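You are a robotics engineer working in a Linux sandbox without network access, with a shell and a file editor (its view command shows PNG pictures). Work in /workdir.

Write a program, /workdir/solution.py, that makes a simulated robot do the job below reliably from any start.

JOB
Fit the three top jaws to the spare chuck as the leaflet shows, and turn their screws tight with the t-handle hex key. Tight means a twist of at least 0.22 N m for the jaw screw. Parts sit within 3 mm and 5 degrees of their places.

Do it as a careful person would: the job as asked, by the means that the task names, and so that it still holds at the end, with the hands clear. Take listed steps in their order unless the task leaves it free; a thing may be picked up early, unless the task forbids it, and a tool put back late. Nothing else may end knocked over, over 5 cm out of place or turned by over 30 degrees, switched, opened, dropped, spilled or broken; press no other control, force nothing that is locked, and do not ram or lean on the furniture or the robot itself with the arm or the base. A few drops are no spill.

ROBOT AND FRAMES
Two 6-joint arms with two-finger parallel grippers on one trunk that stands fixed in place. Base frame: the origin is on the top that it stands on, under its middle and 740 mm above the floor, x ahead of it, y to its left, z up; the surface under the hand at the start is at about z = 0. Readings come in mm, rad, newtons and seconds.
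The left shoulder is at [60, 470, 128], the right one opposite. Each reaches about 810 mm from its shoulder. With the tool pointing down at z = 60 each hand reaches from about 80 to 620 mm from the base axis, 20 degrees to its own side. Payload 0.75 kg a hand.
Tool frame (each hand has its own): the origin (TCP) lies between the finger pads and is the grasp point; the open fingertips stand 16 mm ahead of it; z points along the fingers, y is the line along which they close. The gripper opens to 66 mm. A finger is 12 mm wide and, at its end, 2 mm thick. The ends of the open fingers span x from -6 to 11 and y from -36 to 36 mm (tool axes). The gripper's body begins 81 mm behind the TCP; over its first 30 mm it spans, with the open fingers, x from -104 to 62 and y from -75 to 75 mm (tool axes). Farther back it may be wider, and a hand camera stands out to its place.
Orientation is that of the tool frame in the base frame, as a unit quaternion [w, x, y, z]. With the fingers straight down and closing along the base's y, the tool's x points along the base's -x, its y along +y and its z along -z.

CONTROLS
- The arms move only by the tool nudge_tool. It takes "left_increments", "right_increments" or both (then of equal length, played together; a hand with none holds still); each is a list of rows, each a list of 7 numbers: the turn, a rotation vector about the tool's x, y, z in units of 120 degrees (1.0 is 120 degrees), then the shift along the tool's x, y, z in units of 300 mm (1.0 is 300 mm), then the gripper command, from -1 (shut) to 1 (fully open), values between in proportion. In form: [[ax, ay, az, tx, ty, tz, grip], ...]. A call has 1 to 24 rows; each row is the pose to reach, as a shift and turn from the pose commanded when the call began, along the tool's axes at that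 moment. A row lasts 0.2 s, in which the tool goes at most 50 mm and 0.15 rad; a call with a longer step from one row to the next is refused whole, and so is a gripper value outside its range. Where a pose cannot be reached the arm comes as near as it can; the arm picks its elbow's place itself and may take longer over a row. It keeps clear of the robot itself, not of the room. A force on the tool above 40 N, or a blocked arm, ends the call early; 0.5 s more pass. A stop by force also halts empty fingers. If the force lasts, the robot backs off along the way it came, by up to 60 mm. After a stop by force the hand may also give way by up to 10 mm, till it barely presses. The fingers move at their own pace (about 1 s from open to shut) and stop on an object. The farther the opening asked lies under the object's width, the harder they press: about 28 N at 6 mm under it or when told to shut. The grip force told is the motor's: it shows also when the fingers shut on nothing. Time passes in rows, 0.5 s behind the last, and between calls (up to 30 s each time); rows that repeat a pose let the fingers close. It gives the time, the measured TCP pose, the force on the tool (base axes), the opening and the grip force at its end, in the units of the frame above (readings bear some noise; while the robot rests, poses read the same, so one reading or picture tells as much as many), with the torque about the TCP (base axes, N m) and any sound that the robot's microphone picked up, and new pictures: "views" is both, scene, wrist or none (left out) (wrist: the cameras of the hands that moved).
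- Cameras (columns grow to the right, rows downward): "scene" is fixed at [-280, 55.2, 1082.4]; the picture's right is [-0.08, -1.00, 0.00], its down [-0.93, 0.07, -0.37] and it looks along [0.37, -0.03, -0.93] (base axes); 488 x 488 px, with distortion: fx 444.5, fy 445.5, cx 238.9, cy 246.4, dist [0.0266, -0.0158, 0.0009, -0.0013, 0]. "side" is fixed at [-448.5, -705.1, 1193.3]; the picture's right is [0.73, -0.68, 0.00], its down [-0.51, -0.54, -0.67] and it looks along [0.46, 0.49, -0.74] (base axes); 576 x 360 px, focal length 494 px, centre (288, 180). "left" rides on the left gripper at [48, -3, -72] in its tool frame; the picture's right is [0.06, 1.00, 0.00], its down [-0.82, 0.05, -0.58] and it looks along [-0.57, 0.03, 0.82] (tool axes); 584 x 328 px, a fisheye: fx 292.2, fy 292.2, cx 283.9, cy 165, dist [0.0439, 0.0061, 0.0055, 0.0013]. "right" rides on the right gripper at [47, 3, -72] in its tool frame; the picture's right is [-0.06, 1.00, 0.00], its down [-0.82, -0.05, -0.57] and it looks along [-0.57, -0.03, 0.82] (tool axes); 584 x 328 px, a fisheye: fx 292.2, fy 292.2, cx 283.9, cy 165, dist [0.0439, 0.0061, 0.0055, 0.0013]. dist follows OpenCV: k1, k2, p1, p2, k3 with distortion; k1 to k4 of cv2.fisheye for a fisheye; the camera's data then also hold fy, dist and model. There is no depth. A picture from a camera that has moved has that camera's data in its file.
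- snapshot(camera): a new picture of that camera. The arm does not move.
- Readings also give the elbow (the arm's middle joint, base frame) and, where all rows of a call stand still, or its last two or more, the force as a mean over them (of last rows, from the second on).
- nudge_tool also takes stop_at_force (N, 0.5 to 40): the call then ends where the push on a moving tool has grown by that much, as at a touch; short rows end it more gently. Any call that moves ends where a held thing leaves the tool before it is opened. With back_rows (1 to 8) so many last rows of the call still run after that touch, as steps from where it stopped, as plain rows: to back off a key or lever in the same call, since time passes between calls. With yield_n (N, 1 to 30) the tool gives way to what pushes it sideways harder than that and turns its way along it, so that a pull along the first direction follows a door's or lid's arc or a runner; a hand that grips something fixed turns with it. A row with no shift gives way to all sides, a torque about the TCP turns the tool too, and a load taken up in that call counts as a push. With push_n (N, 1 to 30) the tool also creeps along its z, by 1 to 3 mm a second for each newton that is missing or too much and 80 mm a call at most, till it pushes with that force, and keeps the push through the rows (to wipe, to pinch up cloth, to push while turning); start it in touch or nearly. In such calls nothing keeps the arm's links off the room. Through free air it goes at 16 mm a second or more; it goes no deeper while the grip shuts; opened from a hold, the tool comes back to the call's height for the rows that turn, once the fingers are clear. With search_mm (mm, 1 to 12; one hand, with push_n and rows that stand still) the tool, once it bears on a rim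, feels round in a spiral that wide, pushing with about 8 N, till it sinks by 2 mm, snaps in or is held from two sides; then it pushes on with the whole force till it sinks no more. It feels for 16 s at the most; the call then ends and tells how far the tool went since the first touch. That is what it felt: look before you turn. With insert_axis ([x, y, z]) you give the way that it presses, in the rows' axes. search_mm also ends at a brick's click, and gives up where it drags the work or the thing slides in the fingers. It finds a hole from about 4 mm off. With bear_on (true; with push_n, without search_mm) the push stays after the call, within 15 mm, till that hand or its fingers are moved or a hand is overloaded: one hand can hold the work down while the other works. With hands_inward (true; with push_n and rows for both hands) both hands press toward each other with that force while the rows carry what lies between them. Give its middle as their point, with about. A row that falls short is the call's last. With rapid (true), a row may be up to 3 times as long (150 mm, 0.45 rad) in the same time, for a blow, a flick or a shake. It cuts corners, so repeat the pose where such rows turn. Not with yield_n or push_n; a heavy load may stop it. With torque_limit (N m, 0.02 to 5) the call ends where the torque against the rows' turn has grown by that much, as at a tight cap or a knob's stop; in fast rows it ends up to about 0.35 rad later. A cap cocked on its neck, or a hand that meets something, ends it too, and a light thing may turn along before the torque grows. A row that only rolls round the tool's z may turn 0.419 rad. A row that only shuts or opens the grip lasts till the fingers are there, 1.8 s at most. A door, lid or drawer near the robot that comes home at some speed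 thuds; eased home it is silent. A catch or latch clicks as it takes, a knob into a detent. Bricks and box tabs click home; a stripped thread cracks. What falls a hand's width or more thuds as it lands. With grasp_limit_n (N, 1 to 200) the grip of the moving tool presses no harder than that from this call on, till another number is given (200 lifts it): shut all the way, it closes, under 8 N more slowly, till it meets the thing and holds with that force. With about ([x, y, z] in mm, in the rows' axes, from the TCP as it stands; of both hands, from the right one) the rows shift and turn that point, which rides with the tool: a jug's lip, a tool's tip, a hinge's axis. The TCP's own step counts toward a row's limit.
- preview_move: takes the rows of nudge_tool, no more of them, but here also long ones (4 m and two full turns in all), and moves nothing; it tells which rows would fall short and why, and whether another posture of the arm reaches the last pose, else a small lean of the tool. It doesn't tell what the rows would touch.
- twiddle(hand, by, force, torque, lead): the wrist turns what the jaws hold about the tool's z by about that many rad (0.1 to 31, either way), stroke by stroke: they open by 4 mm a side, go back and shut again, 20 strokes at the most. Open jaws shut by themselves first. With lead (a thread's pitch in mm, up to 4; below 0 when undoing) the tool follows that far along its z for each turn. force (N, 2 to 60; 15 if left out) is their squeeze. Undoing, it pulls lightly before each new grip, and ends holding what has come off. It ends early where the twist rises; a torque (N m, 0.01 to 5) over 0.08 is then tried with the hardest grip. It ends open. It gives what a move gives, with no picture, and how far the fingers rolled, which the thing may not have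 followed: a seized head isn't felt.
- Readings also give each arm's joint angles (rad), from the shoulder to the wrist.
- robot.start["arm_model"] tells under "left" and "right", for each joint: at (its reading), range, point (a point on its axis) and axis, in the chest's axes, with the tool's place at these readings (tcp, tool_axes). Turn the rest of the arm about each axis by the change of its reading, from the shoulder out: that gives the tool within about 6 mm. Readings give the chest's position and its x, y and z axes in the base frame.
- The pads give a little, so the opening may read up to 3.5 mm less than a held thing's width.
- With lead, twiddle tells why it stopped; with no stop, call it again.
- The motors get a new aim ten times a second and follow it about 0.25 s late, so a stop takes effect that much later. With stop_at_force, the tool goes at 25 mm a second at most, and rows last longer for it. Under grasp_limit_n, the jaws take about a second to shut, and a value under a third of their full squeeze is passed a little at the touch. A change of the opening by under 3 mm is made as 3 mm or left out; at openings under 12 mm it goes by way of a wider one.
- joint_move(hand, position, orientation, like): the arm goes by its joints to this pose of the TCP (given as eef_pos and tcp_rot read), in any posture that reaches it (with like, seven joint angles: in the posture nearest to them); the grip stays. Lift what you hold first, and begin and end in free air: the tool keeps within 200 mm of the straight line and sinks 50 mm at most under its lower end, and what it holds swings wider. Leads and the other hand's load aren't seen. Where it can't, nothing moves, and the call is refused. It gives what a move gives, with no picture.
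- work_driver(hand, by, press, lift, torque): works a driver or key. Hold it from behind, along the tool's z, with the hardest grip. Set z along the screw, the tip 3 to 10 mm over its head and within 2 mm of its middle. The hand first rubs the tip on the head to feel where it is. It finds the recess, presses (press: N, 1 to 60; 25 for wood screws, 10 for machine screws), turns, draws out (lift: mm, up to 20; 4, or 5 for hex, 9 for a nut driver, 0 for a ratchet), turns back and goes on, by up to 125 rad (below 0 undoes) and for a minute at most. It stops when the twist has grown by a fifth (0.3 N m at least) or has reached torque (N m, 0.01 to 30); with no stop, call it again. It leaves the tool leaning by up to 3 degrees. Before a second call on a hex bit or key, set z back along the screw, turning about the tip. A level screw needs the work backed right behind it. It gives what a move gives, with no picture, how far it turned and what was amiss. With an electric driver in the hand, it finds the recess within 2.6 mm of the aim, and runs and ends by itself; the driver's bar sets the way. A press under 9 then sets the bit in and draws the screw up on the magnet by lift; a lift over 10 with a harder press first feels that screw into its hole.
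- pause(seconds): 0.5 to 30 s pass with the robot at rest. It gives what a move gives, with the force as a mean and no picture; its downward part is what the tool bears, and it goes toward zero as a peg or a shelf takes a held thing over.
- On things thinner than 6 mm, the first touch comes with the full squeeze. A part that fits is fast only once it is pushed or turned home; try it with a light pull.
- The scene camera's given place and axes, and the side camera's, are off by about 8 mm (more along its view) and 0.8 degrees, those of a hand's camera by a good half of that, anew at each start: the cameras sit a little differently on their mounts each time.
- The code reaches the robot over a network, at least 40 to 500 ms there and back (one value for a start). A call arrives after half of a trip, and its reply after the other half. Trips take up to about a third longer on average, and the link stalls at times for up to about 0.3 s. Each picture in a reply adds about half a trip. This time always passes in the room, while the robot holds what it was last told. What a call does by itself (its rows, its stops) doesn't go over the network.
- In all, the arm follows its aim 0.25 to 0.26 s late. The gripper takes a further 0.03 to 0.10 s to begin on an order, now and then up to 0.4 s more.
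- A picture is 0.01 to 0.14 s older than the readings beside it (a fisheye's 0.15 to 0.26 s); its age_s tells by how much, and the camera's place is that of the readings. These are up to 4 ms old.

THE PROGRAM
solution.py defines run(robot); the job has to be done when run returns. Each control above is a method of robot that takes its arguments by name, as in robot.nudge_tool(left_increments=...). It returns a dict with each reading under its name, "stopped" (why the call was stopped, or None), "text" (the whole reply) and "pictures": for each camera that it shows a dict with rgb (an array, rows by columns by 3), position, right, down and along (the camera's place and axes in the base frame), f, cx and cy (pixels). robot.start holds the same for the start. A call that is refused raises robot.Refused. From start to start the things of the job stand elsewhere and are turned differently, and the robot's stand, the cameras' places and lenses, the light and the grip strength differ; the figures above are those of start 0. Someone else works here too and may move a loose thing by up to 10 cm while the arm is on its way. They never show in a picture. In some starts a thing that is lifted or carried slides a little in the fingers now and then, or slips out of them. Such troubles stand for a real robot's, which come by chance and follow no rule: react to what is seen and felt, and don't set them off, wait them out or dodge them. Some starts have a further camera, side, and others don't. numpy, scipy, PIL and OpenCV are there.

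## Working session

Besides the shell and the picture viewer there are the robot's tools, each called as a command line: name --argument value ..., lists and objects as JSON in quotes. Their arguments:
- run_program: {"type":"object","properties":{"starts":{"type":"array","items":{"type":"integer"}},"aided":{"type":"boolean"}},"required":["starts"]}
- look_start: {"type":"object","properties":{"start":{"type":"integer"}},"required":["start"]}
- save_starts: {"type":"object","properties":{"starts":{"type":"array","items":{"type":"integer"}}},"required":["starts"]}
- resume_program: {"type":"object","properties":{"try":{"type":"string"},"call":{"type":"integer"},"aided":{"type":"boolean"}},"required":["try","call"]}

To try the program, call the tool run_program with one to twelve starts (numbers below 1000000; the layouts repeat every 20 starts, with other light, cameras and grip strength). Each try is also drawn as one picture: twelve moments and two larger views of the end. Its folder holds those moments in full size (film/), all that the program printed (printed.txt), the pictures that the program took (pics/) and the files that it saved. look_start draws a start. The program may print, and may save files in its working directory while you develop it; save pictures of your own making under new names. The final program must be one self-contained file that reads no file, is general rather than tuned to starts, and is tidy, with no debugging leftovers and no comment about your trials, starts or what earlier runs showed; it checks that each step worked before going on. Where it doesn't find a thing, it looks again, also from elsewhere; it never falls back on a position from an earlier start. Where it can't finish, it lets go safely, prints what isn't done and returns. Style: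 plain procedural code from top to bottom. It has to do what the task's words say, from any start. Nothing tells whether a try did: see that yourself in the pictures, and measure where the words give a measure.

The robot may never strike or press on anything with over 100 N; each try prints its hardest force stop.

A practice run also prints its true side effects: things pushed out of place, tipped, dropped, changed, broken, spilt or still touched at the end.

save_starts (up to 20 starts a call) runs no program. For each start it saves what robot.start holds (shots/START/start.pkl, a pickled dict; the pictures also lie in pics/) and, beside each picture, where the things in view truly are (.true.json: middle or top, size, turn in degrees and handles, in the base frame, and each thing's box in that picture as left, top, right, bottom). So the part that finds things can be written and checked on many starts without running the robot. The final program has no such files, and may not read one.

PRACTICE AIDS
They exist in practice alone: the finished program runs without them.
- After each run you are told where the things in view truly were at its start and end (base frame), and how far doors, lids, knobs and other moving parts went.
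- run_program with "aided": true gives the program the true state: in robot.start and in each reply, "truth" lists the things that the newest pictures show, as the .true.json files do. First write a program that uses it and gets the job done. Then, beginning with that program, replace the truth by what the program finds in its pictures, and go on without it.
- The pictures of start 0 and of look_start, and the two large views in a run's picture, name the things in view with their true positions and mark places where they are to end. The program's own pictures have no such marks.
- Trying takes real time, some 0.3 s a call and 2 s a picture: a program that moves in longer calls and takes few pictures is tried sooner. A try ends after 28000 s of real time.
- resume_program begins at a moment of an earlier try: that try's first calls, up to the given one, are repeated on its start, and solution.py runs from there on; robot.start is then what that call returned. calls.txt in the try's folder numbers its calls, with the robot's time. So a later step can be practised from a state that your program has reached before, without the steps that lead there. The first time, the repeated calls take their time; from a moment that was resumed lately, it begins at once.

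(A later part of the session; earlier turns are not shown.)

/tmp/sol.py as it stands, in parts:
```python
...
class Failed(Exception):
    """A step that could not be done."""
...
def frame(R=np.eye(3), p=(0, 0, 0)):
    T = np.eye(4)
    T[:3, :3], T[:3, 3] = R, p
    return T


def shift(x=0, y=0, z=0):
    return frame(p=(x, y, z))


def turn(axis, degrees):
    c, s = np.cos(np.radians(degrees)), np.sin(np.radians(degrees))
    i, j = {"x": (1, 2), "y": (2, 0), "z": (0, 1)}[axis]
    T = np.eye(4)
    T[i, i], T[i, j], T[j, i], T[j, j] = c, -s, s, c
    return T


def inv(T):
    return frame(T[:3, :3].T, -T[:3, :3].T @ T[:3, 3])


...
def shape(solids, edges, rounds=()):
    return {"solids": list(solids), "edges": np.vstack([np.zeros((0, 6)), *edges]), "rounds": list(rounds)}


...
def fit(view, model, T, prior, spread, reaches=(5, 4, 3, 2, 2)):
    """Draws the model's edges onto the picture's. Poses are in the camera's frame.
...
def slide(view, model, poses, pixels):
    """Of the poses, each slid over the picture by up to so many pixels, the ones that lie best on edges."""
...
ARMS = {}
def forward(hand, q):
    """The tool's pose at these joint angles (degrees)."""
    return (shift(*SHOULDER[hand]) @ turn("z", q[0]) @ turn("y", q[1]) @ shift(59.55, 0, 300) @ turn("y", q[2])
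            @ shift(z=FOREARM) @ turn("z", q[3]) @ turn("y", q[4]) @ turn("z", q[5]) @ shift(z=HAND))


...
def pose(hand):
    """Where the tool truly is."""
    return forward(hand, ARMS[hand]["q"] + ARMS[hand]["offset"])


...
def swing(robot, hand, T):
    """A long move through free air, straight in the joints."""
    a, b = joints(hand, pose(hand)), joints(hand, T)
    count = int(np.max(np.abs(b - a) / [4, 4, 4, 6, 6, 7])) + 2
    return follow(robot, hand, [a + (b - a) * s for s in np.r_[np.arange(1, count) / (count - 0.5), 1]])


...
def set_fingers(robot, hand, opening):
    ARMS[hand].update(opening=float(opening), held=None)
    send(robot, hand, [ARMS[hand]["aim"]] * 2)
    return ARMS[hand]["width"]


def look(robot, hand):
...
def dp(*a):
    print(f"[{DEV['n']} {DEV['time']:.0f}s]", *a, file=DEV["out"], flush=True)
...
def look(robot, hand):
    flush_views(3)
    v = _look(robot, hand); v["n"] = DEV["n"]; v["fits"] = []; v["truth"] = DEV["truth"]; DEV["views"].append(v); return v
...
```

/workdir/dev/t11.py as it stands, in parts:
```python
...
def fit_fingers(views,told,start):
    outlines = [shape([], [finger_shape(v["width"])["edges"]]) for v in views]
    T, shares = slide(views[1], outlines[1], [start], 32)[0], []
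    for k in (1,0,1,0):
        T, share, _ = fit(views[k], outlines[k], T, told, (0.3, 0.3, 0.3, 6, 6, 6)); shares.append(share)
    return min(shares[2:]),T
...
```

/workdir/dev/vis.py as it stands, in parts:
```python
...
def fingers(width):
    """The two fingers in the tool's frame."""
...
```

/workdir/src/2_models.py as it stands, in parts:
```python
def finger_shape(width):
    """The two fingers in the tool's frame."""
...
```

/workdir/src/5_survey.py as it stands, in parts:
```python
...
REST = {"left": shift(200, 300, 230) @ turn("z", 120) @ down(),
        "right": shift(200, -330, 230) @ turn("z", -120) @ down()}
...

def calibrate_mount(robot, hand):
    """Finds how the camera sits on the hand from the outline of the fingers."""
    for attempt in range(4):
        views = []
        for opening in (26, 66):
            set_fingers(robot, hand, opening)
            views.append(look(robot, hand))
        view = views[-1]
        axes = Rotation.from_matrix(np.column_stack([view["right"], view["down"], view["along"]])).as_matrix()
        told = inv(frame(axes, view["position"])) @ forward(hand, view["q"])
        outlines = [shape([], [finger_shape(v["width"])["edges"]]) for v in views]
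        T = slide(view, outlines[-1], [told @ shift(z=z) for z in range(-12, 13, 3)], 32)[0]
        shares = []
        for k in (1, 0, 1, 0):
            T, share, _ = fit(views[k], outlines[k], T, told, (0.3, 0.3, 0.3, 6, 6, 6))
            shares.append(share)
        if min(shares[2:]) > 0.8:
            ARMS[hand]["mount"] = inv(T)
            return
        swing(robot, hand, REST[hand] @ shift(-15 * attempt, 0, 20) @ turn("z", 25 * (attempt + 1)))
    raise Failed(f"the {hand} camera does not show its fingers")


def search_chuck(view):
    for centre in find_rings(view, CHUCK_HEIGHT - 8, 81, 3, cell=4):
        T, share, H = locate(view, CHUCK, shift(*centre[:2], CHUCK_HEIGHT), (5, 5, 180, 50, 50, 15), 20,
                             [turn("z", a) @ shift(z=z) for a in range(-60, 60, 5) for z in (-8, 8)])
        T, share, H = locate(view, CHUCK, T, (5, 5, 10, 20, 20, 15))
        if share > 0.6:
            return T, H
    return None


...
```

```bash
cd /workdir && python3 - <<'E'
p='src/5_survey.py'; s=open(p).read()
a=s.index('def calibrate_mount'); b=s.index('def search_chuck')
s=s[:a]+'''def fit_fingers(views, told, start):
    """Lays the fingers' outline on a view of them half open and on one wide open. Gives the lesser share and the pose."""
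    outlines = [shape([], [finger_shape(view["width"])["edges"]]) for view in views]
    T, shares = slide(views[1], outlines[1], [start], 32)[0], []
    for k in (1, 0, 1, 0):
        T, share, _ = fit(views[k], outlines[k], T, told, (0.3, 0.3, 0.3, 6, 6, 6))
        shares.append(share)
    return min(shares[2:]), T


def calibrate_mount(robot, hand):
    """Finds how the camera sits on the hand from the outline of the fingers."""
    for attempt in range(4):
        views = []
        for opening in (26, 66):
            set_fingers(robot, hand, opening)
            views.append(look(robot, hand))
        view = views[-1]
        axes = Rotation.from_matrix(np.column_stack([view["right"], view["down"], view["along"]])).as_matrix()
        told = inv(frame(axes, view["position"])) @ forward(hand, view["q"])
        share, T = max((fit_fingers(views, told, shift(z=z) @ told) for z in range(-22, 27, 2)), key=lambda f: f[0])
        dp("mount", round(share, 2), (T - told)[:3, 3])
        if share > 0.85 - 0.03 * attempt:
            ARMS[hand]["mount"] = inv(T)
            return
        swing(robot, hand, REST[hand] @ shift(-15 * attempt, 0, 20) @ turn("z", 25 * (attempt + 1)))
    raise Failed(f"the {hand} camera does not show its fingers")


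'''+s[b:]
open(p,'w').write(s)
E
awk '/checkpoint screw2/{f=1} f' runs/049_start111/dev.txt | grep -v "   tip \|   miss" | cut -c1-170 | head -230
```

```text
[631 966s] checkpoint screw2
[637 976s] key 0.92 (174.5,-300.6,7.4 yaw 90.4 lean 0.7)
[640 980s] key 0.92 (174.6,-300.9,7.7 yaw 90.3 lean 0.6)
[645 990s] key held 9.2 (0.4,-0.3,52.7 yaw -180.0 lean 179.8)
[654 1008s] arc 60 120
[666 1028s] sighted [-0.3  0.2  0.8  0.2  0.5  0.1] rest [ 0.3 -0.4 -0.3 -0.7  0.4 -0.9  0.3  1.9] load [ 0.1  0.3 53.5]
[670 1035s] over (-0.3,-0.5,34.3 yaw -113.4 lean 0.2)
[671 1036s] down (0.5,0.6,31.3 yaw -113.3 lean 0.4) 32.0
[672 1040s]     [0.3 0.3] [ 0.6 -0.1 28.4] [-0.9, 1.0, 1.2] -0.01 9.2 0.2
[673 1044s]     [0.3 0.2] [-0.6  0.1 26.1] [0.1, -0.3, 4.6] 0.05 9.2 0.1
[674 1047s]     [-0.4  0.2] [-0.9  0.9 25.3] [-0.4, 0.5, 9.9] 0.02 9.2 0.1
[675 1050s]     [-0.8  0.5] [-0.   0.3 24.9] [-0.1, -0.7, -0.2] 0.05 9.2 0.1
[689 1076s] sighted [-0.3 -0.2 -1.2 -0.3 -0.6 -0.1] rest [ 0.  -0.1 -0.   0.1  0.1  0.1  0.  -0.1] load [-0.2  0.1 52.3]
[691 1080s] over (0.2,0.3,34.0 yaw -113.7 lean 0.2)
[692 1082s] down (0.0,0.8,28.0 yaw -113.4 lean 0.2) 30.8
[693 1086s]     [-0.2  1. ] [-0.3  1.1 25.9] [-0.1, -1.3, 1.6] 0.05 9.2 0.2
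[694 1089s]     [0.1 1.2] [-0.2  0.9 25.6] [-0.6, -0.3, 0.4] 0.04 9.2 0.2
[695 1092s]     [0.2 0.8] [-0.2  0.4 25.3] [0.3, 3.1, 9.7] 0.03 9.2 0.3
[696 1095s]     [-0.2  0.4] [-0.2  0.2 25. ] [0.3, 3.1, 5.4] 0.01 9.2 0.1
[710 1121s] sighted [-1.3 -0.2 -2.5 -1.1 -0.5 -0.2] rest [-0.3  0.4  0.4  0.9 -0.2 -0.7 -0.1 -0.6] load [-1.5 -0.1 49.8]
[713 1126s] over (-0.2,0.3,32.7 yaw -113.4 lean 0.8)
[714 1128s] down (-0.3,0.4,27.9 yaw -113.5 lean 0.7) 29.6
[715 1132s]     [-1.   2.1] [-1.1  1.6 24.4] [-0.1, 1.3, 3.9] 0.03 8.2 0.2
[716 1135s]     [0.3 1.1] [ 0.6  2.7 22.5] [0.5, 2.0, 3.6] 0.02 8.2 0.2
[717 1138s]     [0.5 1. ] [ 2.   1.3 22.2] [0.8, 3.1, 5.1] 0.02 8.2 0.2
[718 1142s]     [0.4 0.8] [ 1.3 -0.7 21.9] [0.4, 3.7, 6.0] 0.01 8.2 0.3
[732 1168s] sighted [ 1.2  0.5 -1.6  1.   0.7 -0.2] rest [ 0.  -0.2 -0.1 -0.   0.1  0.2 -0.   0. ] load [-0.3  0.4 48.1]
[734 1172s] over (-0.2,-0.5,31.0 yaw -113.2 lean 0.3)
[735 1173s] down (-0.0,0.1,28.5 yaw -113.4 lean 0.2) 28.400000000000002
[736 1178s]     [-0.7  0.2] [-0.4 -0.1 24.6] [0.8, 1.4, 5.7] 0.03 8.2 0.2
[737 1181s]     [-0.1  0.1] [-0.5  0.5 24.1] [0.5, 0.3, 2.4] 0.03 8.2 0.2
[738 1183s]   STOP nudge_tool stopped in row 5 (right hand): the torque grew by the amount asked; the commanded pose is now the measured one
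[738 1183s]     [-0.3  0. ] [-0.7  0.4 23.9] [0.3, 0.8, -0.6] 0.0 8.2 0.2
[749 1195s] twists [0.06, 0.26, 0.28, 0.36, 0.34, 0.4, 0.39, 0.45, 0.45, 0.5, 0.53] 8.6
[756 1205s] socket [-0.4  0.  22.3] [ 0.1 -0.3 -1.5]
[756 1205s] checkpoint tight756
[769 1228s] arc 60 120
[781 1248s] sighted [ 0.2 -0.4 -0.6  0.2  0.4 -0.1] rest [-0.   0.   0.1  0.1 -0.  -0.1 -0.  -0.1] load [-0.1 -0.  47.5]
[785 1254s] over (-0.6,-0.4,34.4 yaw -129.6 lean 0.2)
[786 1255s] down (0.3,0.1,31.7 yaw -129.6 lean 0.4) 32.0
[787 1260s]     [0.3 0.3] [ 0.5  0.2 28.8] [-0.5, -0.8, 5.1] 0.03 8.2 0.4
[788 1263s]     [ 0.8 -0.1] [ 0.7 -0.  27.8] [-0.6, 0.1, 3.6] 0.02 8.2 0.4
[789 1266s]     [ 0.9 -0.3] [ 0.6  0.3 26.6] [0.2, 0.0, 3.2] 0.0 8.2 0.4
[790 1269s]     [0.7 0.1] [-0.  0. 26.] [-0.5, -0.9, 1.2] 0.03 8.2 0.5
[804 1295s] sighted [-0.  -0.1  0.1  0.   0.1  0. ] rest [-0.   0.   0.   0.1  0.  -0.   0.  -0.1] load [-0.2 -0.2 47.6]
[806 1298s] over (0.3,-0.3,34.2 yaw -129.8 lean 0.0)
[807 1300s] down (-0.0,0.7,30.0 yaw -129.8 lean 0.0) 30.8
[808 1304s]     [0.1 0.9] [ 0.5  0.  26.5] [0.6, 0.8, 4.2] 0.06 8.2 0.2
[809 1307s]     [ 0.4 -0.1] [ 0.4 -0.1 25.1] [0.7, -1.5, 8.7] 0.03 8.2 0.2
[810 1310s]     [ 0.  -0.1] [ 0.2 -0.1 24.7] [1.8, -2.0, 6.6] 0.0 8.2 0.2
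[811 1314s]     [-0.1  0.1] [-0.  -0.3 24.2] [1.5, 0.1, 3.2] 0.06 8.2 0.1
[825 1339s] sighted [ 0.   0.2 -0.  -0.  -0.2 -0. ] rest [-0.   0.   0.   0.   0.  -0.1  0.   0. ] load [-0.1  0.1 47.6]
[829 1346s] over (0.6,0.0,32.6 yaw -129.6 lean 0.1)
[830 1348s] down (0.4,-0.3,27.3 yaw -130.1 lean 0.2) 29.6
[831 1352s]     [ 0.3 -0.1] [ 0.1 -0.1 25.7] [0.4, -1.1, 3.8] 0.01 8.2 0.1
[832 1355s]     [ 0.2 -0.2] [ 0.1  0.1 24.7] [0.7, -1.4, 4.0] 0.0 8.2 0.1
[833 1358s]     [ 0.1 -0.1] [ 0.2  0.2 23.5] [0.6, -0.7, 1.6] 0.01 8.2 0.2
[834 1361s]     [ 0. -0.] [ 0.3  0.1 23.1] [-0.5, -0.9, 3.3] 0.04 8.2 0.2
[848 1387s] sighted [-0.1 -0.2 -3.1  0.3 -0.1 -0.3] rest [-0.   0.   0.   0.   0.   0.  -0.  -0.1] load [-0.2 -0.1 44.6]
[850 1391s] over (0.0,0.6,31.7 yaw -129.3 lean 0.1)
[851 1393s] down (0.0,0.7,28.9 yaw -129.5 lean 0.2) 28.400000000000002
[852 1397s]     [0. 1.] [ 0.7 -0.2 27.9] [-0.6, -1.6, 3.7] 0.0 7.9 0.2
[853 1400s]     [ 0.9 -0.2] [ 0.6  0.4 26.5] [-1.1, 0.5, 3.5] 0.03 7.9 0.1
[854 1403s]     [0.7 0.1] [ 0.3  0.3 26. ] [-1.0, -0.6, 9.2] 0.24 7.9 0.1
[868 1419s] twists [0.24, 0.23, 0.26, 0.28, 0.36, 0.31, 0.38, 0.33, 0.38, 0.42, 0.46, 0.45, 0.49, 0.53] 8.2
[876 1430s] socket [-0.4 -0.2 22.6] [-0.6 -0.1 -2. ]
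[876 1430s] checkpoint tight876
[889 1453s] arc 60 120
[901 1473s] sighted [ 0.2  0.3 -0.   0.6  0.5  0. ] rest [-0.1  0.4  0.2 -0.1 -0.1 -0.3 -0.  -0.1] load [ 0.   0.2 44.5]
[905 1479s] over (0.1,-0.0,35.7 yaw -125.1 lean 0.1)
[906 1481s] down (-1.0,0.4,31.2 yaw -124.8 lean 0.3) 32.0
[907 1485s]     [-1.3  0.3] [-0.7  0.7 27. ] [1.7, 5.2, 2.7] 0.06 7.9 0.5
[908 1488s]     [-0.7  0.5] [-0.6  0.7 26. ] [-0.7, 1.1, -0.3] 0.03 7.9 1.1
[909 1491s]   STOP nudge_tool stopped in row 9 (right hand): the held thing left the tool; the commanded pose is now the measured one
[909 1491s]     [-0.6 -0.1] [-4.6  2.7 29. ] [-1.2, -1.3, 1.5] -0.04 7.9 1.7
[923 1507s] twists [0.0, 0.01, 0.01, 0.0, 0.04, 0.06, 0.04, 0.0, 0.01, 0.02, 0.02, 0.04, 0.02, -0.01] 7.3
[938 1532s] sighted [-1.  -3.9 -1.9 -0.4 -1.9 -0.2] rest [-0.   0.8  0.3 -0.5 -0.2  0.   0.  -0.3] load [-0.9 -3.7 42.7]
[942 1539s] over (1.3,0.0,32.3 yaw -125.6 lean 0.7)
[943 1541s] down (1.3,0.5,31.9 yaw -125.8 lean 0.4) 30.8
[944 1545s]     [5.4 2.9] [ 1.6  2.3 29.7] [0.4, 5.3, 4.1] 0.05 7.3 0.5
[945 1548s]     [ 4.9 -1.2] [ 1.9  2.3 29.3] [0.4, 4.2, 2.5] 0.04 7.3 1.7
[946 1551s]     [-2.2  0.7] [ 0.  -1.7 28.5] [-0.3, 2.8, 2.1] 0.03 6.9 1.9
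[947 1554s]     [-1.7  0.6] [-3.2 -1.2 27.8] [1.6, 5.9, 9.5] 0.02 6.9 1.8
[952 1561s] socket [  4.8 -13.6  39.1] [  7.7 -11.8  11.5]
[966 1588s] sighted [ 2.9  6.  -2.7  0.3 -0.  -0.3] rest [ 0.   0.2 -0.1 -0.2  0.1  0.2  0.  -0.2] load [ 2.   2.3 39.9]
[970 1595s] over (-0.5,-1.0,32.3 yaw -124.6 lean 0.9)
[971 1597s] down (-0.6,0.8,32.3 yaw -124.9 lean 1.3) 30.666819789178536
[972 1601s]     [-2.6 -2.3] [-1.4  0.3 30.1] [-1.0, 0.0, -0.3] 0.05 6.6 1.6
[973 1604s]     [-5.   1.4] [-2.8  2.9 28.8] [-0.1, 4.4, 1.9] 0.0 6.6 2.1
[974 1607s]     [-0.6  3.2] [-0.5  4.1 28.6] [1.9, 4.9, 9.8] 0.02 6.6 2.0
[975 1610s]     [1.5 0.6] [ 2.1  2.4 28.4] [-0.6, 0.9, -0.4] 0.02 6.6 1.6
[980 1617s] socket [  6.  -10.8  28.1] [  4.  -13.3  -0.2]
[994 1644s] sighted [-0.  -1.7  0.4 -0.2  1.3  0.1] rest [ 0.  -0.1 -0.  -0.2 -0.1  0.1  0.   0.2] load [ 1.9  0.6 40.3]
[995 1647s] over (0.1,-0.4,33.5 yaw -125.0 lean 1.4)
[996 1649s] down (-1.4,0.7,30.1 yaw -124.5 lean 1.3) 30.8
[997 1653s]     [-1.4 -1.8] [-1.5  0.2 27.4] [1.0, 1.5, 7.4] 0.06 6.6 0.6
[998 1656s]     [-3.  1.] [-3.6 -0.1 27.3] [-1.5, -1.7, 3.6] 0.04 6.3 0.5
[999 1659s]     [-2.7  1.3] [-1.7  1.8 26.7] [0.8, 0.9, 7.4] 0.03 6.3 0.6
[1000 1662s]     [0.3 0.9] [-1.2  2.2 26.3] [1.0, 5.3, 11.7] 0.05 6.3 0.3
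[1005 1670s] socket [ 1.3 -2.8 33.8] [ 2.4 -4.8  7.7]
[1019 1697s] sighted [-0.5  1.5 -0.6 -0.1  0.4 -0.1] rest [ 0.1 -0.1 -0.1 -0.3 -0.  -0.1 -0.1  0.4] load [ 1.4  2.1 39.7]
[1023 1703s] over (-0.9,-0.3,31.9 yaw -124.8 lean 0.7)
[1024 1705s] down (0.1,0.5,28.0 yaw -124.8 lean 1.2) 29.6
[1025 1707s]   STOP nudge_tool stopped in row 7 (right hand): the torque grew by the amount asked; the commanded pose is now the measured one
[1025 1707s]     [-1.8 -1.9] [-0.5  0.8 27.1] [0.0, 1.4, 0.8] -0.04 6.3 0.8
[1034 1717s] twists [0.03, 0.05, 0.3, 0.32, 0.35, 0.35, 0.41, 0.47, 0.53] 6.3
[1055 1754s] sighted [ 0.6  0.1 -0.2 -0.3  0.2 -0. ] rest [ 0.1 -0.1 -0.1 -0.3 -0.  -0.1 -0.1  0.5] load [ 2.   2.1 39.5]
[1058 1760s] over (-0.1,-0.3,32.9 yaw -124.6 lean 1.0)
[1059 1762s] down (0.9,0.9,28.0 yaw -124.6 lean 1.3) 29.6
[1060 1764s]   STOP nudge_tool stopped in row 10 (right hand): the torque grew by the amount asked; the commanded pose is now the measured one
[1060 1764s]     [-0.9 -2.3] [ 0.3  0.8 26.9] [0.2, 0.4, 0.6] 0.03 6.3 1.0
[1066 1771s] twists [0.16, 0.31, 0.18, 0.45, 0.6, 0.63] 6.3
[1087 1808s] sighted [ 0.1  0.8 -0.4  0.2 -0.5 -0.1] rest [ 0.1 -0.3 -0.2 -0.1  0.1  0.1 -0.1  0.3] load [ 2.1  2.9 39.1]
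[1091 1814s] over (-0.6,-1.4,31.4 yaw -124.6 lean 1.2)
[1092 1816s] down (-0.3,0.4,28.0 yaw -124.8 lean 1.5) 28.400000000000002
[1093 1819s]   STOP nudge_tool stopped in row 12 (right hand): the torque grew by the amount asked; the commanded pose is now the measured one
[1093 1819s]     [-3.  -3.1] [-0.9  0.1 26.5] [-0.4, 0.4, 2.4] 0.01 6.3 0.7
[1096 1823s] twists [0.11, 0.57, 0.67] 6.3
[1117 1859s] sighted [ 1.  -0.5 -0.8 -0.1  0.2 -0.1] rest [ 0.1 -0.1 -0.1 -0.2  0.   0.1 -0.   0.2] load [ 3.1  2.4 38.3]
[1121 1866s] over (-0.5,-0.5,30.9 yaw -124.4 lean 1.6)
[1122 1867s] down (0.4,0.7,28.1 yaw -124.6 lean 2.2) 28.400000000000002
[1123 1870s]   STOP nudge_tool stopped in row 12 (right hand): the torque grew by the amount asked; the commanded pose is now the measured one
[1123 1870s]     [-1.4 -3.9] [ 0.1 -0.6 27.2] [-1.2, -1.7, 0.5] -0.04 6.3 1.4
[1137 1886s] twists [0.03, -0.01, 0.05, -0.02, 0.05, 0.0, 0.0, -0.02, -0.02, 0.0, 0.03, 0.01, 0.03, -0.01] 6.3
[1152 1913s] sighted [ 0.9 -2.1 -0.4  0.3  0.  -0. ] rest [-0.   0.1  0.1  0.1 -0.  -0.3  0.   0.1] load [ 4.   0.4 37.9]
[1156 1919s] over (0.2,-0.3,31.3 yaw -125.0 lean 2.6)
[1157 1921s] down (0.2,-0.2,28.6 yaw -125.0 lean 2.7) 28.400000000000002
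[1158 1925s]     [ 1.2 -5. ] [-0.2 -1.3 27.9] [-0.6, 2.8, 5.4] -0.01 5.9 0.7
[1159 1928s]     [-4.7 -3.4] [-3.9 -1.  28. ] [-0.5, 1.5, 6.2] 0.04 5.9 0.9
[1160 1932s]     [-7.   2.9] [-3.1  1.2 27.8] [-0.6, 0.5, 5.5] 0.01 5.9 0.8
[1174 1956s] sighted [-3.1 -0.9 -0.1 -0.3  0.5  0. ] rest [-0.   0.2  0.1  0.  -0.1 -0.1  0.  -0.1] load [ 0.9 -0.5 37.9]
[1178 1962s] over (-0.1,1.1,31.4 yaw -124.9 lean 0.8)
[1179 1964s] down (-0.2,0.3,28.0 yaw -124.9 lean 0.6) 28.634313908185348
[1180 1967s]   STOP nudge_tool stopped in row 11 (right hand): the torque grew by the amount asked; the commanded pose is now the measured one
[1180 1967s]     [ 0.8 -0.6] [-0. -1. 27.] [-0.6, -1.6, -0.3] -0.03 6.3 0.2
[1186 1974s] twists [0.06, 0.26, 0.2, 0.18, 0.71, 0.84] 6.3
[1208 2011s] sighted [ 0.8 -0.8 -1.   0.3 -0.8 -0.1] rest [-0.   0.1  0.1  0.   0.   0.   0.  -0.2] load [ 1.7 -1.3 36.8]
[1212 2018s] over (0.3,-0.2,30.4 yaw -125.4 lean 1.0)
[1213 2019s] down (-0.2,0.3,29.5 yaw -124.8 lean 1.5) 28.634313908185348
[1214 2024s]     [ 1.9 -1.2] [-0.  -0.9 28.5] [0.9, 2.7, -0.1] 0.02 5.9 0.9
[1215 2027s]     [-1.  -3.3] [-2.6 -0.3 28.7] [0.0, 2.9, 1.9] 0.04 5.9 1.7
[1216 2030s]   STOP nudge_tool stopped in row 11 (right hand): the torque grew by the amount asked; the commanded pose is now the measured one
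[1216 2030s]     [-5.2  0.1] [-2.1  0.9 27.7] [1.2, 3.0, 1.1] 0.05 5.9 2.0
[1230 2054s] sighted [-2.2 -0.1 -0.2 -0.7 -0.1 -0. ] rest [ 0.   0.1  0.   0.   0.  -0.2  0.   0.1] load [-0.5 -1.4 36.6]
[1231 2057s] over (0.0,-0.3,33.0 yaw -124.9 lean 0.2)
[1232 2059s] down (0.0,0.6,29.5 yaw -125.0 lean 0.3) 29.532223436220463
[1233 2062s]   STOP nudge_tool stopped in row 11 (right hand): the torque grew by the amount asked; the commanded pose is now the measured one
[1233 2062s]     [1.5 1.7] [ 0.5  1.5 27.3] [1.4, 2.7, 1.4] 0.03 5.9 0.2
[1239 2068s] twists [0.17, 0.39, 0.32, 0.21, 0.68, 0.81] 6.3
[1261 2106s] sighted [-0.6 -0.6  0.2 -0.2  0.5  0. ] rest [ 0.1 -0.2 -0.1 -0.2  0.1  0.3 -0.   0.1] load [-1.1 -2.  36.8]
[1265 2112s] over (-0.9,1.0,32.7 yaw -125.1 lean 0.5)
[1266 2114s] down (0.5,0.8,29.0 yaw -125.1 lean 0.7) 29.534590303374173
[1267 2118s]     [2.5 2.8] [ 0.8  0.4 27.6] [-1.7, -4.5, -1.9] -0.02 5.9 0.3
[1268 2122s]     [ 3.2 -1. ] [ 1.1  0.2 27.6] [-2.2, -3.4, -0.6] 0.0 5.9 0.1
[1269 2125s]     [ 0.3 -2.5] [ 2.2 -0.8 26.8] [1.2, 1.6, 4.3] 0.0 5.9 0.4
[1270 2128s]   STOP nudge_tool stopped in row 11 (right hand): the torque grew by the amount asked; the commanded pose is now the measured one
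[1270 2128s]     [0.7 0.8] [ 1.2 -0.6 25.9] [0.1, 2.0, 0.4] -0.02 5.9 0.6
[1274 2132s] twists [0.13, 0.14, 0.5, 0.87] 5.9
[1282 2142s] socket [ 6.1 -9.1 26.2] [ 4.8 -8.8  0.2]
[1296 2170s] sighted [ 1.2  0.  -1.3  0.5  0.1 -0.1] rest [ 0.  -0.  -0.  -0.1 -0.   0.2 -0.  -0.1] load [ 0.1 -1.9 35.5]
[1299 2175s] over (-0.7,-0.2,31.1 yaw -125.1 lean 0.1)
[1300 2177s] down (0.8,0.5,28.2 yaw -125.1 lean 0.2) 28.334590303374174
[1301 2180s]   STOP nudge_tool stopped in row 13 (right hand): the torque grew by the amount asked; the commanded pose is now the measured one
[1301 2180s]     [3.1 1.1] [ 1.2  0.5 27.5] [1.1, 2.1, 0.3] 0.0 5.9 0.6
[1315 2196s] twists [0.12, 0.2, 0.57, 0.03, 0.02, 0.02, 0.02, 0.04, 0.01, 0.03, 0.0, -0.02, 0.0, -0.02] 5.9
[1330 2222s] sighted [-0.7 -0.1 -0.5  0.2 -0.1 -0. ] rest [-0.   0.2  0.1  0.  -0.  -0.   0.  -0.2] load [-0.6 -2.  34.9]
[1333 2227s] over (0.6,-0.3,31.2 yaw -125.3 lean 0.6)
[1334 2229s] down (-0.1,1.1,28.8 yaw -125.4 lean 0.5) 28.334590303374174
[1335 2233s]     [2.  2.5] [ 0.3  2.  27.6] [1.4, 5.9, 3.5] 0.03 5.6 0.7
[1336 2236s]     [2.2 0.2] [ 1.6  0.6 27.4] [2.3, 5.2, 5.4] 0.0 5.6 1.0
[1337 2240s]   STOP nudge_tool stopped in row 11 (right hand): the torque grew by the amount asked; the commanded pose is now the measured one
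[1337 2240s]     [ 0.3 -1.6] [ 0.5 -1.  26.6] [1.0, 1.8, 3.5] -0.04 5.6 1.4
[1351 2264s] sighted [-0.3  1.1 -1.3 -0.8 -0.6 -0.2] rest [ 0.1 -0.1 -0.1 -0.1  0.1 -0.1  0.1  0.2] load [-0.9 -0.9 33.6]
[1354 2270s] over (-0.1,-0.1,31.9 yaw -125.4 lean 0.5)
[1355 2271s] down (-0.0,0.5,28.5 yaw -125.3 lean 0.3) 28.78767706115859
[1356 2276s]     [0.7 1.9] [-0.3  0.9 28. ] [-1.9, -2.2, 1.0] 0.01 5.6 0.2
[1357 2279s]     [1.2 0.5] [ 0.   1.7 28.1] [-0.5, 1.8, 1.5] 0.05 5.6 0.3
[1358 2280s]   STOP nudge_tool stopped in row 5 (right hand): the torque grew by the amount asked; the commanded pose is now the measured one
[1358 2280s]     [0.  0.1] [-0.1  1.7 27.9] [0.0, 1.4, 0.3] -0.02 5.6 0.2
[1372 2303s] sighted [-0.  -0.2 -0.1  0.7  0.6 -0. ] rest [ 0.1 -0.3 -0.2 -0.1 -0.  -0.2 -0.1  0.5] load [-0.9 -1.1 33.5]
[1376 2310s] over (-1.8,0.3,30.0 yaw -124.8 lean 0.8)
[1377 2312s] down (-1.2,0.4,29.7 yaw -125.1 lean 0.4) 28.78767706115859
[1378 2316s]     [-0.2  1.9] [ 0.9  0.9 27.8] [0.9, 3.0, -0.8] -0.02 5.6 0.6
[1379 2318s]   STOP nudge_tool stopped in row 6 (right hand): the torque grew by the amount asked; the commanded pose is now the measured one
[1379 2318s]     [2.6 0.4] [ 0.9  0.7 26.8] [1.1, 2.6, 0.2] 0.0 5.6 0.7
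[1385 2325s] twists [0.17, 0.26, 0.19, 0.25, 0.73, 0.95] 5.6
[1407 2361s] sighted [-0.9  0.8 -0.4  0.   0.1 -0. ] rest [-0.  -0.   0.   0.1  0.   0.   0.  -0.1] load [-1.8 -0.3 33.1]
[1410 2366s] over (0.2,-0.5,31.8 yaw -125.1 lean 1.4)
[1411 2368s] down (0.4,0.3,28.2 yaw -125.1 lean 1.2) 28.533637020386355
[1412 2371s]   STOP nudge_tool stopped in row 13 (right hand): the torque grew by the amount asked; the commanded pose is now the measured one
[1412 2371s]     [0.1 2.6] [-0.4  0.9 27.8] [0.3, 1.3, 0.2] -0.02 5.6 0.2
[1426 2387s] twists [0.04, 0.0, 0.01, -0.02, 0.02, 0.01, 0.01, -0.01, 0.02, 0.02, 0.01, 0.03, 0.0, -0.02] 5.6
[1441 2413s] sighted [-1.   0.7 -0.2 -0.8 -0.6 -0. ] rest [ 0.1 -0.2 -0.2 -0.1  0.1  0.2  0.   0. ] load [-2.8  0.4 32.9]
[1445 2420s] over (-0.2,-0.6,30.7 yaw -125.1 lean 2.0)
[1446 2421s] down (0.2,0.4,28.0 yaw -125.1 lean 1.8) 28.533637020386355
[1447 2425s]   STOP nudge_tool stopped in row 12 (right hand): the torque grew by the amount asked; the commanded pose is now the measured one
[1447 2425s]     [-1.3  3.6] [ 0.1  1.2 27.4] [0.6, 3.2, 1.3] -0.02 5.6 0.1
[1453 2431s] twists [0.25, 0.32, 0.2, 0.42, 0.8, 0.91] 6.3
[1477 2471s] sighted [ 1.4 -0.   3.4  0.7  1.   0.4] rest [-0.8 -1.4  0.5  4.3  0.1 -1.2 -0.4 -1.6] load [-1.4  0.4 36.3]
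[1481 2477s] over (0.0,0.8,32.1 yaw -125.1 lean 0.9)
[1482 2479s] down (0.4,1.1,26.9 yaw -125.0 lean 0.6) 28.533637020386355
[1483 2482s]   STOP nudge_tool stopped in row 12 (right hand): the torque grew by the amount asked; the commanded pose is now the measured one
[1483 2482s]     [-0.5  2.6] [ 0.8  0.8 23.6] [0.2, 2.9, 1.3] 0.0 5.6 0.7
[1488 2488s] twists [0.16, 0.23, 0.15, 0.54, 0.83] 5.6
[1498 2502s] Traceback (most recent call last):
  File "solution.py", line 1901, in run
    tighten_all(robot, world)
    ~~~~~~~~~~~^^^^^^^^^^^^^^
  File "solution.py", line 1859, in tighten_all
    work_key(robot, world)
    ~~~~~~~~^^^^^^^^^^^^^^
  File "solution.py", line 1841, in work_key
    seen = tighten(robot, world, hand, slot)
  File "solution.py", line 1794, in tighten
    raise Failed("a screw did not get tight")
<run_path>.Failed: a screw did not get tight

[1509 2524s] arc 60 120
[1533 2568s] sighted [-1.5  0.8 -3.9  0.2  0.7 -0.4] rest [-0.   0.1  0.1 -0.  -0.   0.1  0.  -0.3] load [-2.9  1.2 32.4]
[1543 2590s] lower from (-0.0,0.1,18.3 yaw -0.1 lean 0.1)
[1544 2594s] lower (-0.8,-0.5,4.3 yaw 0.0 lean 0.4)
[1549 2602s] lower from (0.3,-0.3,19.7 yaw 0.1 lean 0.3)
[1550 2606s]   STOP nudge_tool stopped in row 15 (right hand): the force on the tool passed its limit at 46 N (the readings are from after the stop); the commanded pose i
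[1550 2606s] lower (1.6,-1.2,7.4 yaw 0.9 lean 0.7)
[1555 2614s] lower from (0.6,0.6,19.7 yaw -0.2 lean 0.2)
[1556 2618s] lower (1.8,-0.9,2.8 yaw 0.4 lean 0.3)
[1557 2620s]   STOP nudge_tool stopped in row 7 (right hand): the force on the tool passed its limit at 54 N (the readings are from after the stop); the commanded pose is
[1557 2620s] home (2.3,-2.8,20.8 yaw 0.8 lean 0.8)
[1563 2632s] key 0.34 (177.7,-302.2,26.2 yaw 93.3 lean 3.3)
```

```bash
cd /workdir && awk '/checkpoint screw2/{f=1} f' runs/049_start110/dev.txt | grep -v "   tip \|   miss" | cut -c1-150 | head -75; python3 dev/keystat.py runs/049_* runs/044_*; python3 dev/keystat.py runs/043_*;  python3 dev/keystat.py runs/039_*
```

```text
[661 925s] checkpoint screw2
[667 934s] key 0.92 (173.5,-250.4,7.4 yaw 90.3 lean 0.1)
[670 938s] key 0.92 (173.6,-250.6,7.1 yaw 90.3 lean 0.3)
[674 947s] key held 9.0 (0.3,0.1,53.2 yaw 179.9 lean 179.9)
[683 964s] arc 75 135
[695 982s] sighted [-0.9  0.2 -0.9 -1.1  0.4 -0.1] rest [-0.   0.   0.   0.1  0.  -0.2  0.   0.1] load [-0.7  0.1 52.4]
[697 985s] over (0.3,0.6,34.7 yaw -127.1 lean 0.3)
[698 987s] down (-0.1,-0.3,31.1 yaw -126.6 lean 0.4) 32.0
[699 991s]     [-0.5  0.5] [-0.6  0.  29.9] [0.0, -0.4, -1.1] 0.04 8.3 0.3
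[700 994s]     [0.1 0.5] [ 0.3 -0.3 30. ] [-1.1, 2.3, 4.2] 0.01 8.3 0.3
[701 997s]     [ 1.  -0.8] [ 0.6 -0.2 30. ] [-0.9, 0.1, 5.6] 0.01 8.3 0.5
[715 1019s] sighted [-1.4 -0.3 -2.7  0.5  1.  -0.3] rest [ 0.  -0.  -0.   0.  -0.  -0.1 -0.   0.1] load [-2.1 -0.1 49.7]
[719 1025s] over (0.4,0.3,34.7 yaw -127.0 lean 1.2)
[720 1026s] down (0.5,0.6,32.6 yaw -127.4 lean 1.1) 32.0
[721 1030s]     [0.1 3.1] [-1.4  1.2 33. ] [0.5, 2.2, 4.1] 0.0 8.3 0.4
[722 1034s]     [1.  2.2] [ 0.8  2.4 32.9] [0.3, 2.7, 6.6] 0.03 8.3 0.5
[723 1037s]     [2.4 0.3] [ 1.8 -1.  32.7] [-0.6, 0.3, 2.5] 0.01 8.3 0.6
[737 1059s] sighted [-0.1  0.1 -0.2 -0.1 -0.2 -0. ] rest [ 0.   0.  -0.  -0.  -0.   0.1 -0.  -0.1] load [-2.2 -0.1 49.5]
[739 1062s] over (0.3,0.5,35.3 yaw -127.0 lean 1.2)
[740 1064s] down (0.5,0.6,32.9 yaw -127.0 lean 1.6) 32.0
[741 1068s]     [-0.1  3.2] [-1.   1.3 32.9] [-0.2, 0.6, 1.4] 0.01 8.3 0.5
[742 1071s]     [1.4 2.4] [ 0.4  1.9 32.7] [0.4, -0.5, 4.8] 0.03 8.3 0.6
[743 1074s]     [ 2.1 -0.2] [ 1.4 -0.9 32.7] [0.9, 3.5, 7.6] 0.02 8.3 0.7
[757 1096s] sighted [-0.2 -0.2 -0.  -0.1 -0.1 -0. ] rest [ 0.  -0.1 -0.   0.  -0.  -0.1 -0.   0.1] load [-2.4 -0.3 49.5]
[760 1100s] over (0.3,-0.2,34.5 yaw -127.4 lean 1.5)
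[761 1102s] down (0.7,0.9,32.7 yaw -127.0 lean 1.2) 32.0
[762 1106s]     [0.2 3.9] [-0.9  2.5 32.9] [-0.4, 1.2, 3.6] 0.05 8.3 0.1
[763 1109s]     [1.9 3.6] [ 1.6  3.1 32.7] [0.9, 4.3, 5.2] 0.01 8.3 0.1
[764 1112s]     [3.3 0.7] [ 1.8 -1.3 32.7] [1.5, 3.7, 2.8] 0.03 8.3 0.6
[778 1134s] sighted [ 0.2  0.3 -0.2  0.2 -0.4 -0. ] rest [ 0.  -0.2 -0.1  0.1  0.1  0.   0.   0.1] load [-2.2  0.1 49.3]
[780 1138s] over (-0.3,0.2,35.4 yaw -127.2 lean 1.2)
[781 1139s] down (0.4,0.9,33.3 yaw -127.3 lean 1.1) 32.0
[782 1143s]     [-0.4  3.6] [-0.5  1.8 33.2] [0.0, 1.3, 4.9] -0.02 8.3 0.3
[783 1146s]     [1.9 3.2] [ 1.6  2.8 33.1] [0.6, 1.4, 2.7] 0.01 8.3 0.3
[784 1150s]     [3.5 0.7] [ 3.4 -1.7 32.9] [0.9, 2.4, 9.7] -0.01 8.3 0.6
[798 1171s] sighted [ 0.  -0.2  0.1 -0.3  0.1  0. ] rest [ 0.  -0.1 -0.  -0.  -0.  -0.1 -0.   0.2] load [-2.2 -0.2 49.3]
[802 1177s] over (-1.2,-0.4,34.4 yaw -127.0 lean 1.7)
[803 1178s] down (-1.3,0.8,32.9 yaw -126.8 lean 1.3) 32.0
[804 1182s]     [-1.8  3.5] [-0.6 -0.9 33. ] [-0.3, -0.9, -0.8] 0.04 8.3 0.8
[805 1185s]     [1.9 0.2] [ 2.2  2.3 32.8] [0.0, 2.1, 9.9] 0.01 8.3 0.3
[806 1188s]     [3.9 0.2] [ 2.6 -0.3 32.9] [-0.5, -0.6, 0.3] 0.03 8.3 0.4
[820 1211s] sighted [ 0.6 -0.1  0.4  0.3  0.9  0. ] rest [-0.1  0.1  0.1  0.1 -0.  -0.1 -0.  -0.1] load [-1.6 -0.3 49.7]
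[822 1214s] over (-0.0,-0.1,34.8 yaw -127.5 lean 0.9)
[823 1216s] down (0.9,1.3,32.6 yaw -127.4 lean 0.7) 32.0
[824 1220s]     [0.7 3.3] [-0.1  1.3 32.5] [0.1, 0.7, 8.0] 0.02 8.3 0.2
[825 1223s]     [1.8 2. ] [ 1.4  1.8 32.4] [0.5, 1.5, 5.9] 0.01 8.3 0.2
[826 1226s]     [2.4 0.1] [ 1.2 -1.6 32.5] [1.0, 1.9, 8.5] 0.03 8.3 0.6
[840 1248s] sighted [-0.6 -0.1 -0.3 -0.6 -0.5 -0. ] rest [ 0.   0.1  0.  -0.1 -0.   0.  -0.   0. ] load [-2.3 -0.3 49.4]
[842 1251s] over (0.1,0.0,34.9 yaw -127.1 lean 1.4)
[843 1253s] down (0.4,0.6,32.8 yaw -127.4 lean 1.3) 32.0
[844 1257s]     [0.2 3.5] [-0.6  0.8 32.9] [-0.1, 0.3, 8.0] 0.0 8.3 0.4
[845 1260s]     [2.  1.7] [ 0.9  1.7 32.8] [-1.5, -0.8, 4.3] 0.0 8.3 0.5
[846 1263s]     [ 2.5 -0.7] [ 1.2 -2.8 32.9] [-0.4, -3.2, -0.9] -0.03 8.3 0.9
[860 1285s] sighted [ 0.3 -0.  -0.1  0.3 -0.2 -0. ] rest [-0.  -0.  -0.   0.1 -0.   0.  -0.  -0. ] load [-2.  -0.4 49.3]
[863 1290s] over (0.3,0.0,34.5 yaw -127.1 lean 1.3)
[864 1291s] down (-0.0,1.8,33.1 yaw -127.4 lean 1.1) 32.0
[865 1295s]     [-0.2  4.3] [-0.4  1.9 32.7] [-0.2, 2.1, 5.7] 0.01 8.3 0.2
[866 1298s]     [2.  2.7] [ 1.7  2.1 32.8] [1.4, 1.2, 2.4] 0.01 8.3 0.3
[867 1301s]     [ 3. -0.] [ 1.8 -1.1 32.8] [1.7, 1.2, 4.3] 0.03 8.3 0.4
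[881 1323s] sighted [-0.3 -0.2 -0.  -0.2  0.4 -0. ] rest [ 0.  -0.1 -0.1 -0.1 -0.  -0.  -0.   0.2] load [-2.3 -0.6 49.3]
[884 1328s] over (0.4,0.4,34.7 yaw -127.0 lean 1.3)
[885 1330s] down (1.1,0.4,33.0 yaw -127.4 lean 1.3) 32.0
[886 1334s]     [1.1 3.4] [ 0.2 -0.4 32.7] [-0.1, -0.9, -0.8] 0.04 8.3 0.6
[887 1337s]     [3.1 0.3] [ 2.3  1.1 32.8] [1.2, 1.8, 11.5] 0.03 8.3 0.6
[888 1340s]     [ 3.6 -1.5] [ 1.6 -0.6 32.8] [0.0, 1.8, 10.7] 0.01 8.3 0.4
[902 1362s] sighted [ 0.6  0.3  0.1  0.3 -0.4  0. ] rest [-0.1  0.1  0.1  0.1 -0.1 -0.1 -0.  -0.2] load [-1.7 -0.3 49.4]
[903 1364s] over (0.2,0.5,35.0 yaw -127.5 lean 1.0)
[904 1366s] down (0.2,0.8,32.6 yaw -127.4 lean 1.0) 32.0
[905 1370s]     [0.  2.9] [-0.9 -1.1 32.7] [-0.4, -3.4, -1.9] 0.05 8.3 0.7
[906 1373s]     [ 1.2 -0.4] [ 0.9  1.6 32.4] [1.1, 3.3, 9.9] 0.0 8.3 0.3
[907 1376s]     [ 2.1 -0.2] [ 1.5 -0.5 32.4] [0.0, -0.9, 3.4] 0.02 8.3 0.4
[921 1398s] sighted [-0.4  0.3 -0.5  0.1 -0.6 -0. ] rest [ 0.1 -0.  -0.1 -0.2 -0.  -0.1 -0.1  0.2] load [-2.1 -0.  48.9]
[923 1401s] over (0.4,0.4,35.6 yaw -127.5 lean 1.1)
[924 1403s] down (0.4,0.3,33.2 yaw -127.0 lean 1.2) 32.0
[925 1407s]     [-0.2  2.8] [-1.2 -1.4 33.1] [0.1, -0.8, -1.1] 0.02 8.3 0.7
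049_start100 [5, 5, 5, 1]  x -3.6..0.9 z 42.9..54.2
049_start101 [7, 4, 4, 2]  x -3.8..1.1 z 44.1..53.3
049_start103 [4, 5, 5, 2]  x -0.9..1.7 z 50.2..54.3
049_start104 [6, 4, 4, 2]  x -1.6..-0.1 z 51.5..53.9
049_start105 [5, 5, 5, 1]  x -1.7..0.9 z 42.8..53.1
049_start107 [4, 7, 6, 1]  x -1.2..1.5 z 43.0..54.2
049_start108 [4, 6, 6, 1]  x -1.2..2.2 z 43.4..54.3
049_start109 [7, 7, 5, 1]  x -0.9..0.5 z 51.9..54.4
049_start110 [] 20 x -2.5..-0.7 z 48.2..52.4
049_start111 [4, 4] 20 x -2.9..4.0 z 32.4..53.5
049_start112 [5, 4, 5, 1]  x -1.4..1.1 z 50.3..53.6
044_start102 [5, 5, 6, 3]  x -0.9..1.2 z 50.9..56.0
044_start91 [4, 4, 4]  x -1.1..1.3 z 50.0..52.9
0 0.7 90 0.77
0.7 1.2 89 0.64
1.2 1.7 34 0.29
1.7 2.2 10 0.4
2.2 2.8 3 0.33
2.8 3.5 1 1.0
3.5 9 0 
drift mean [ 0.06  0.35 -3.19] sd [0.72 0.89 1.3 ]
quarter of drop Counter({9: 84, 0: 77, 1: 28, 2: 26, 3: 12})
043_start102 [10, 7, 4, 2]  x -1.7..3.6 z 51.2..57.8
043_start86 [5, 5, 6, 1]  x -1.9..0.8 z 52.5..60.1
043_start90 [7, 8, 6, 1]  x -3.8..1.3 z 42.4..55.4
043_start92 [6, 4, 6, 4]  x -1.5..0.6 z 51.9..55.6
043_start93 [10, 6, 6, 1]  x -2.3..1.9 z 50.8..56.1
043_start94 [4, 5, 4, 1]  x -0.6..0.8 z 52.2..55.7
043_start95 [6, 4, 7, 2]  x -1.8..0.4 z 51.4..56.0
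043_start96 [6, 7, 6, 1]  x -1.5..0.7 z 51.9..57.7
043_start97 [5, 5, 4, 1]  x -1.1..1.3 z 43.7..54.7
043_start98 [4, 4, 4, 1]  x -2.6..0.4 z 51.7..55.9
043_start99 [8, 4, 5, 3]  x -8.1..1.3 z 52.7..57.6
0 0.7 84 0.86
0.7 1.2 80 0.75
1.2 1.7 27 0.56
1.7 2.2 6 0.17
2.2 2.8 4 0.25
2.8 3.5 1 0.0
3.5 9 0 
drift mean [ 0.04  0.11 -3.42] sd [0.74 0.96 1.18]
quarter of drop Counter({0: 96, 9: 57, 1: 30, 2: 14, 3: 5})
039_start53 [4, 5, 7, 1]  x -1.3..1.8 z 45.9..54.0
039_start55 [4, 5, 4, 1]  x -1.2..0.5 z 50.3..53.8
039_start80 [6, 4, 6, 3]  x -2.2..-0.1 z 52.1..53.7
039_start81 [4, 4, 5, 1]  x -1.5..1.0 z 47.3..54.4
039_start82 [8, 5, 4, 1]  x -0.7..1.7 z 52.5..54.3
039_start83 [7, 4, 4, 1]  x -2.2..0.6 z 51.3..53.9
039_start84 [5, 4, 4, 1]  x -1.7..1.0 z 52.0..53.6
039_start85 [5, 4, 5, 1]  x -2.5..1.9 z 45.8..53.9
039_start86 [] 4 x -2.1..-0.0 z 51.3..54.0
039_start87 [9] 6 x -12.1..-1.5 z 41.8..53.7
039_start88 [4, 4, 4, 2]  x -1.8..1.6 z 46.0..54.2
039_start89 [4, 4, 4, 1]  x -1.1..0.3 z 46.8..54.4
0 0.7 71 0.89
0.7 1.2 44 0.84
1.2 1.7 21 0.76
1.7 2.2 9 0.78
2.2 2.8 10 0.7
2.8 3.5 4 0.25
3.5 9 2 0.0
drift mean [ 0.13  0.11 -4.72] sd [0.71 1.11 1.76]
quarter of drop Counter({0: 93, 9: 31, 1: 18, 2: 12, 3: 7})
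```

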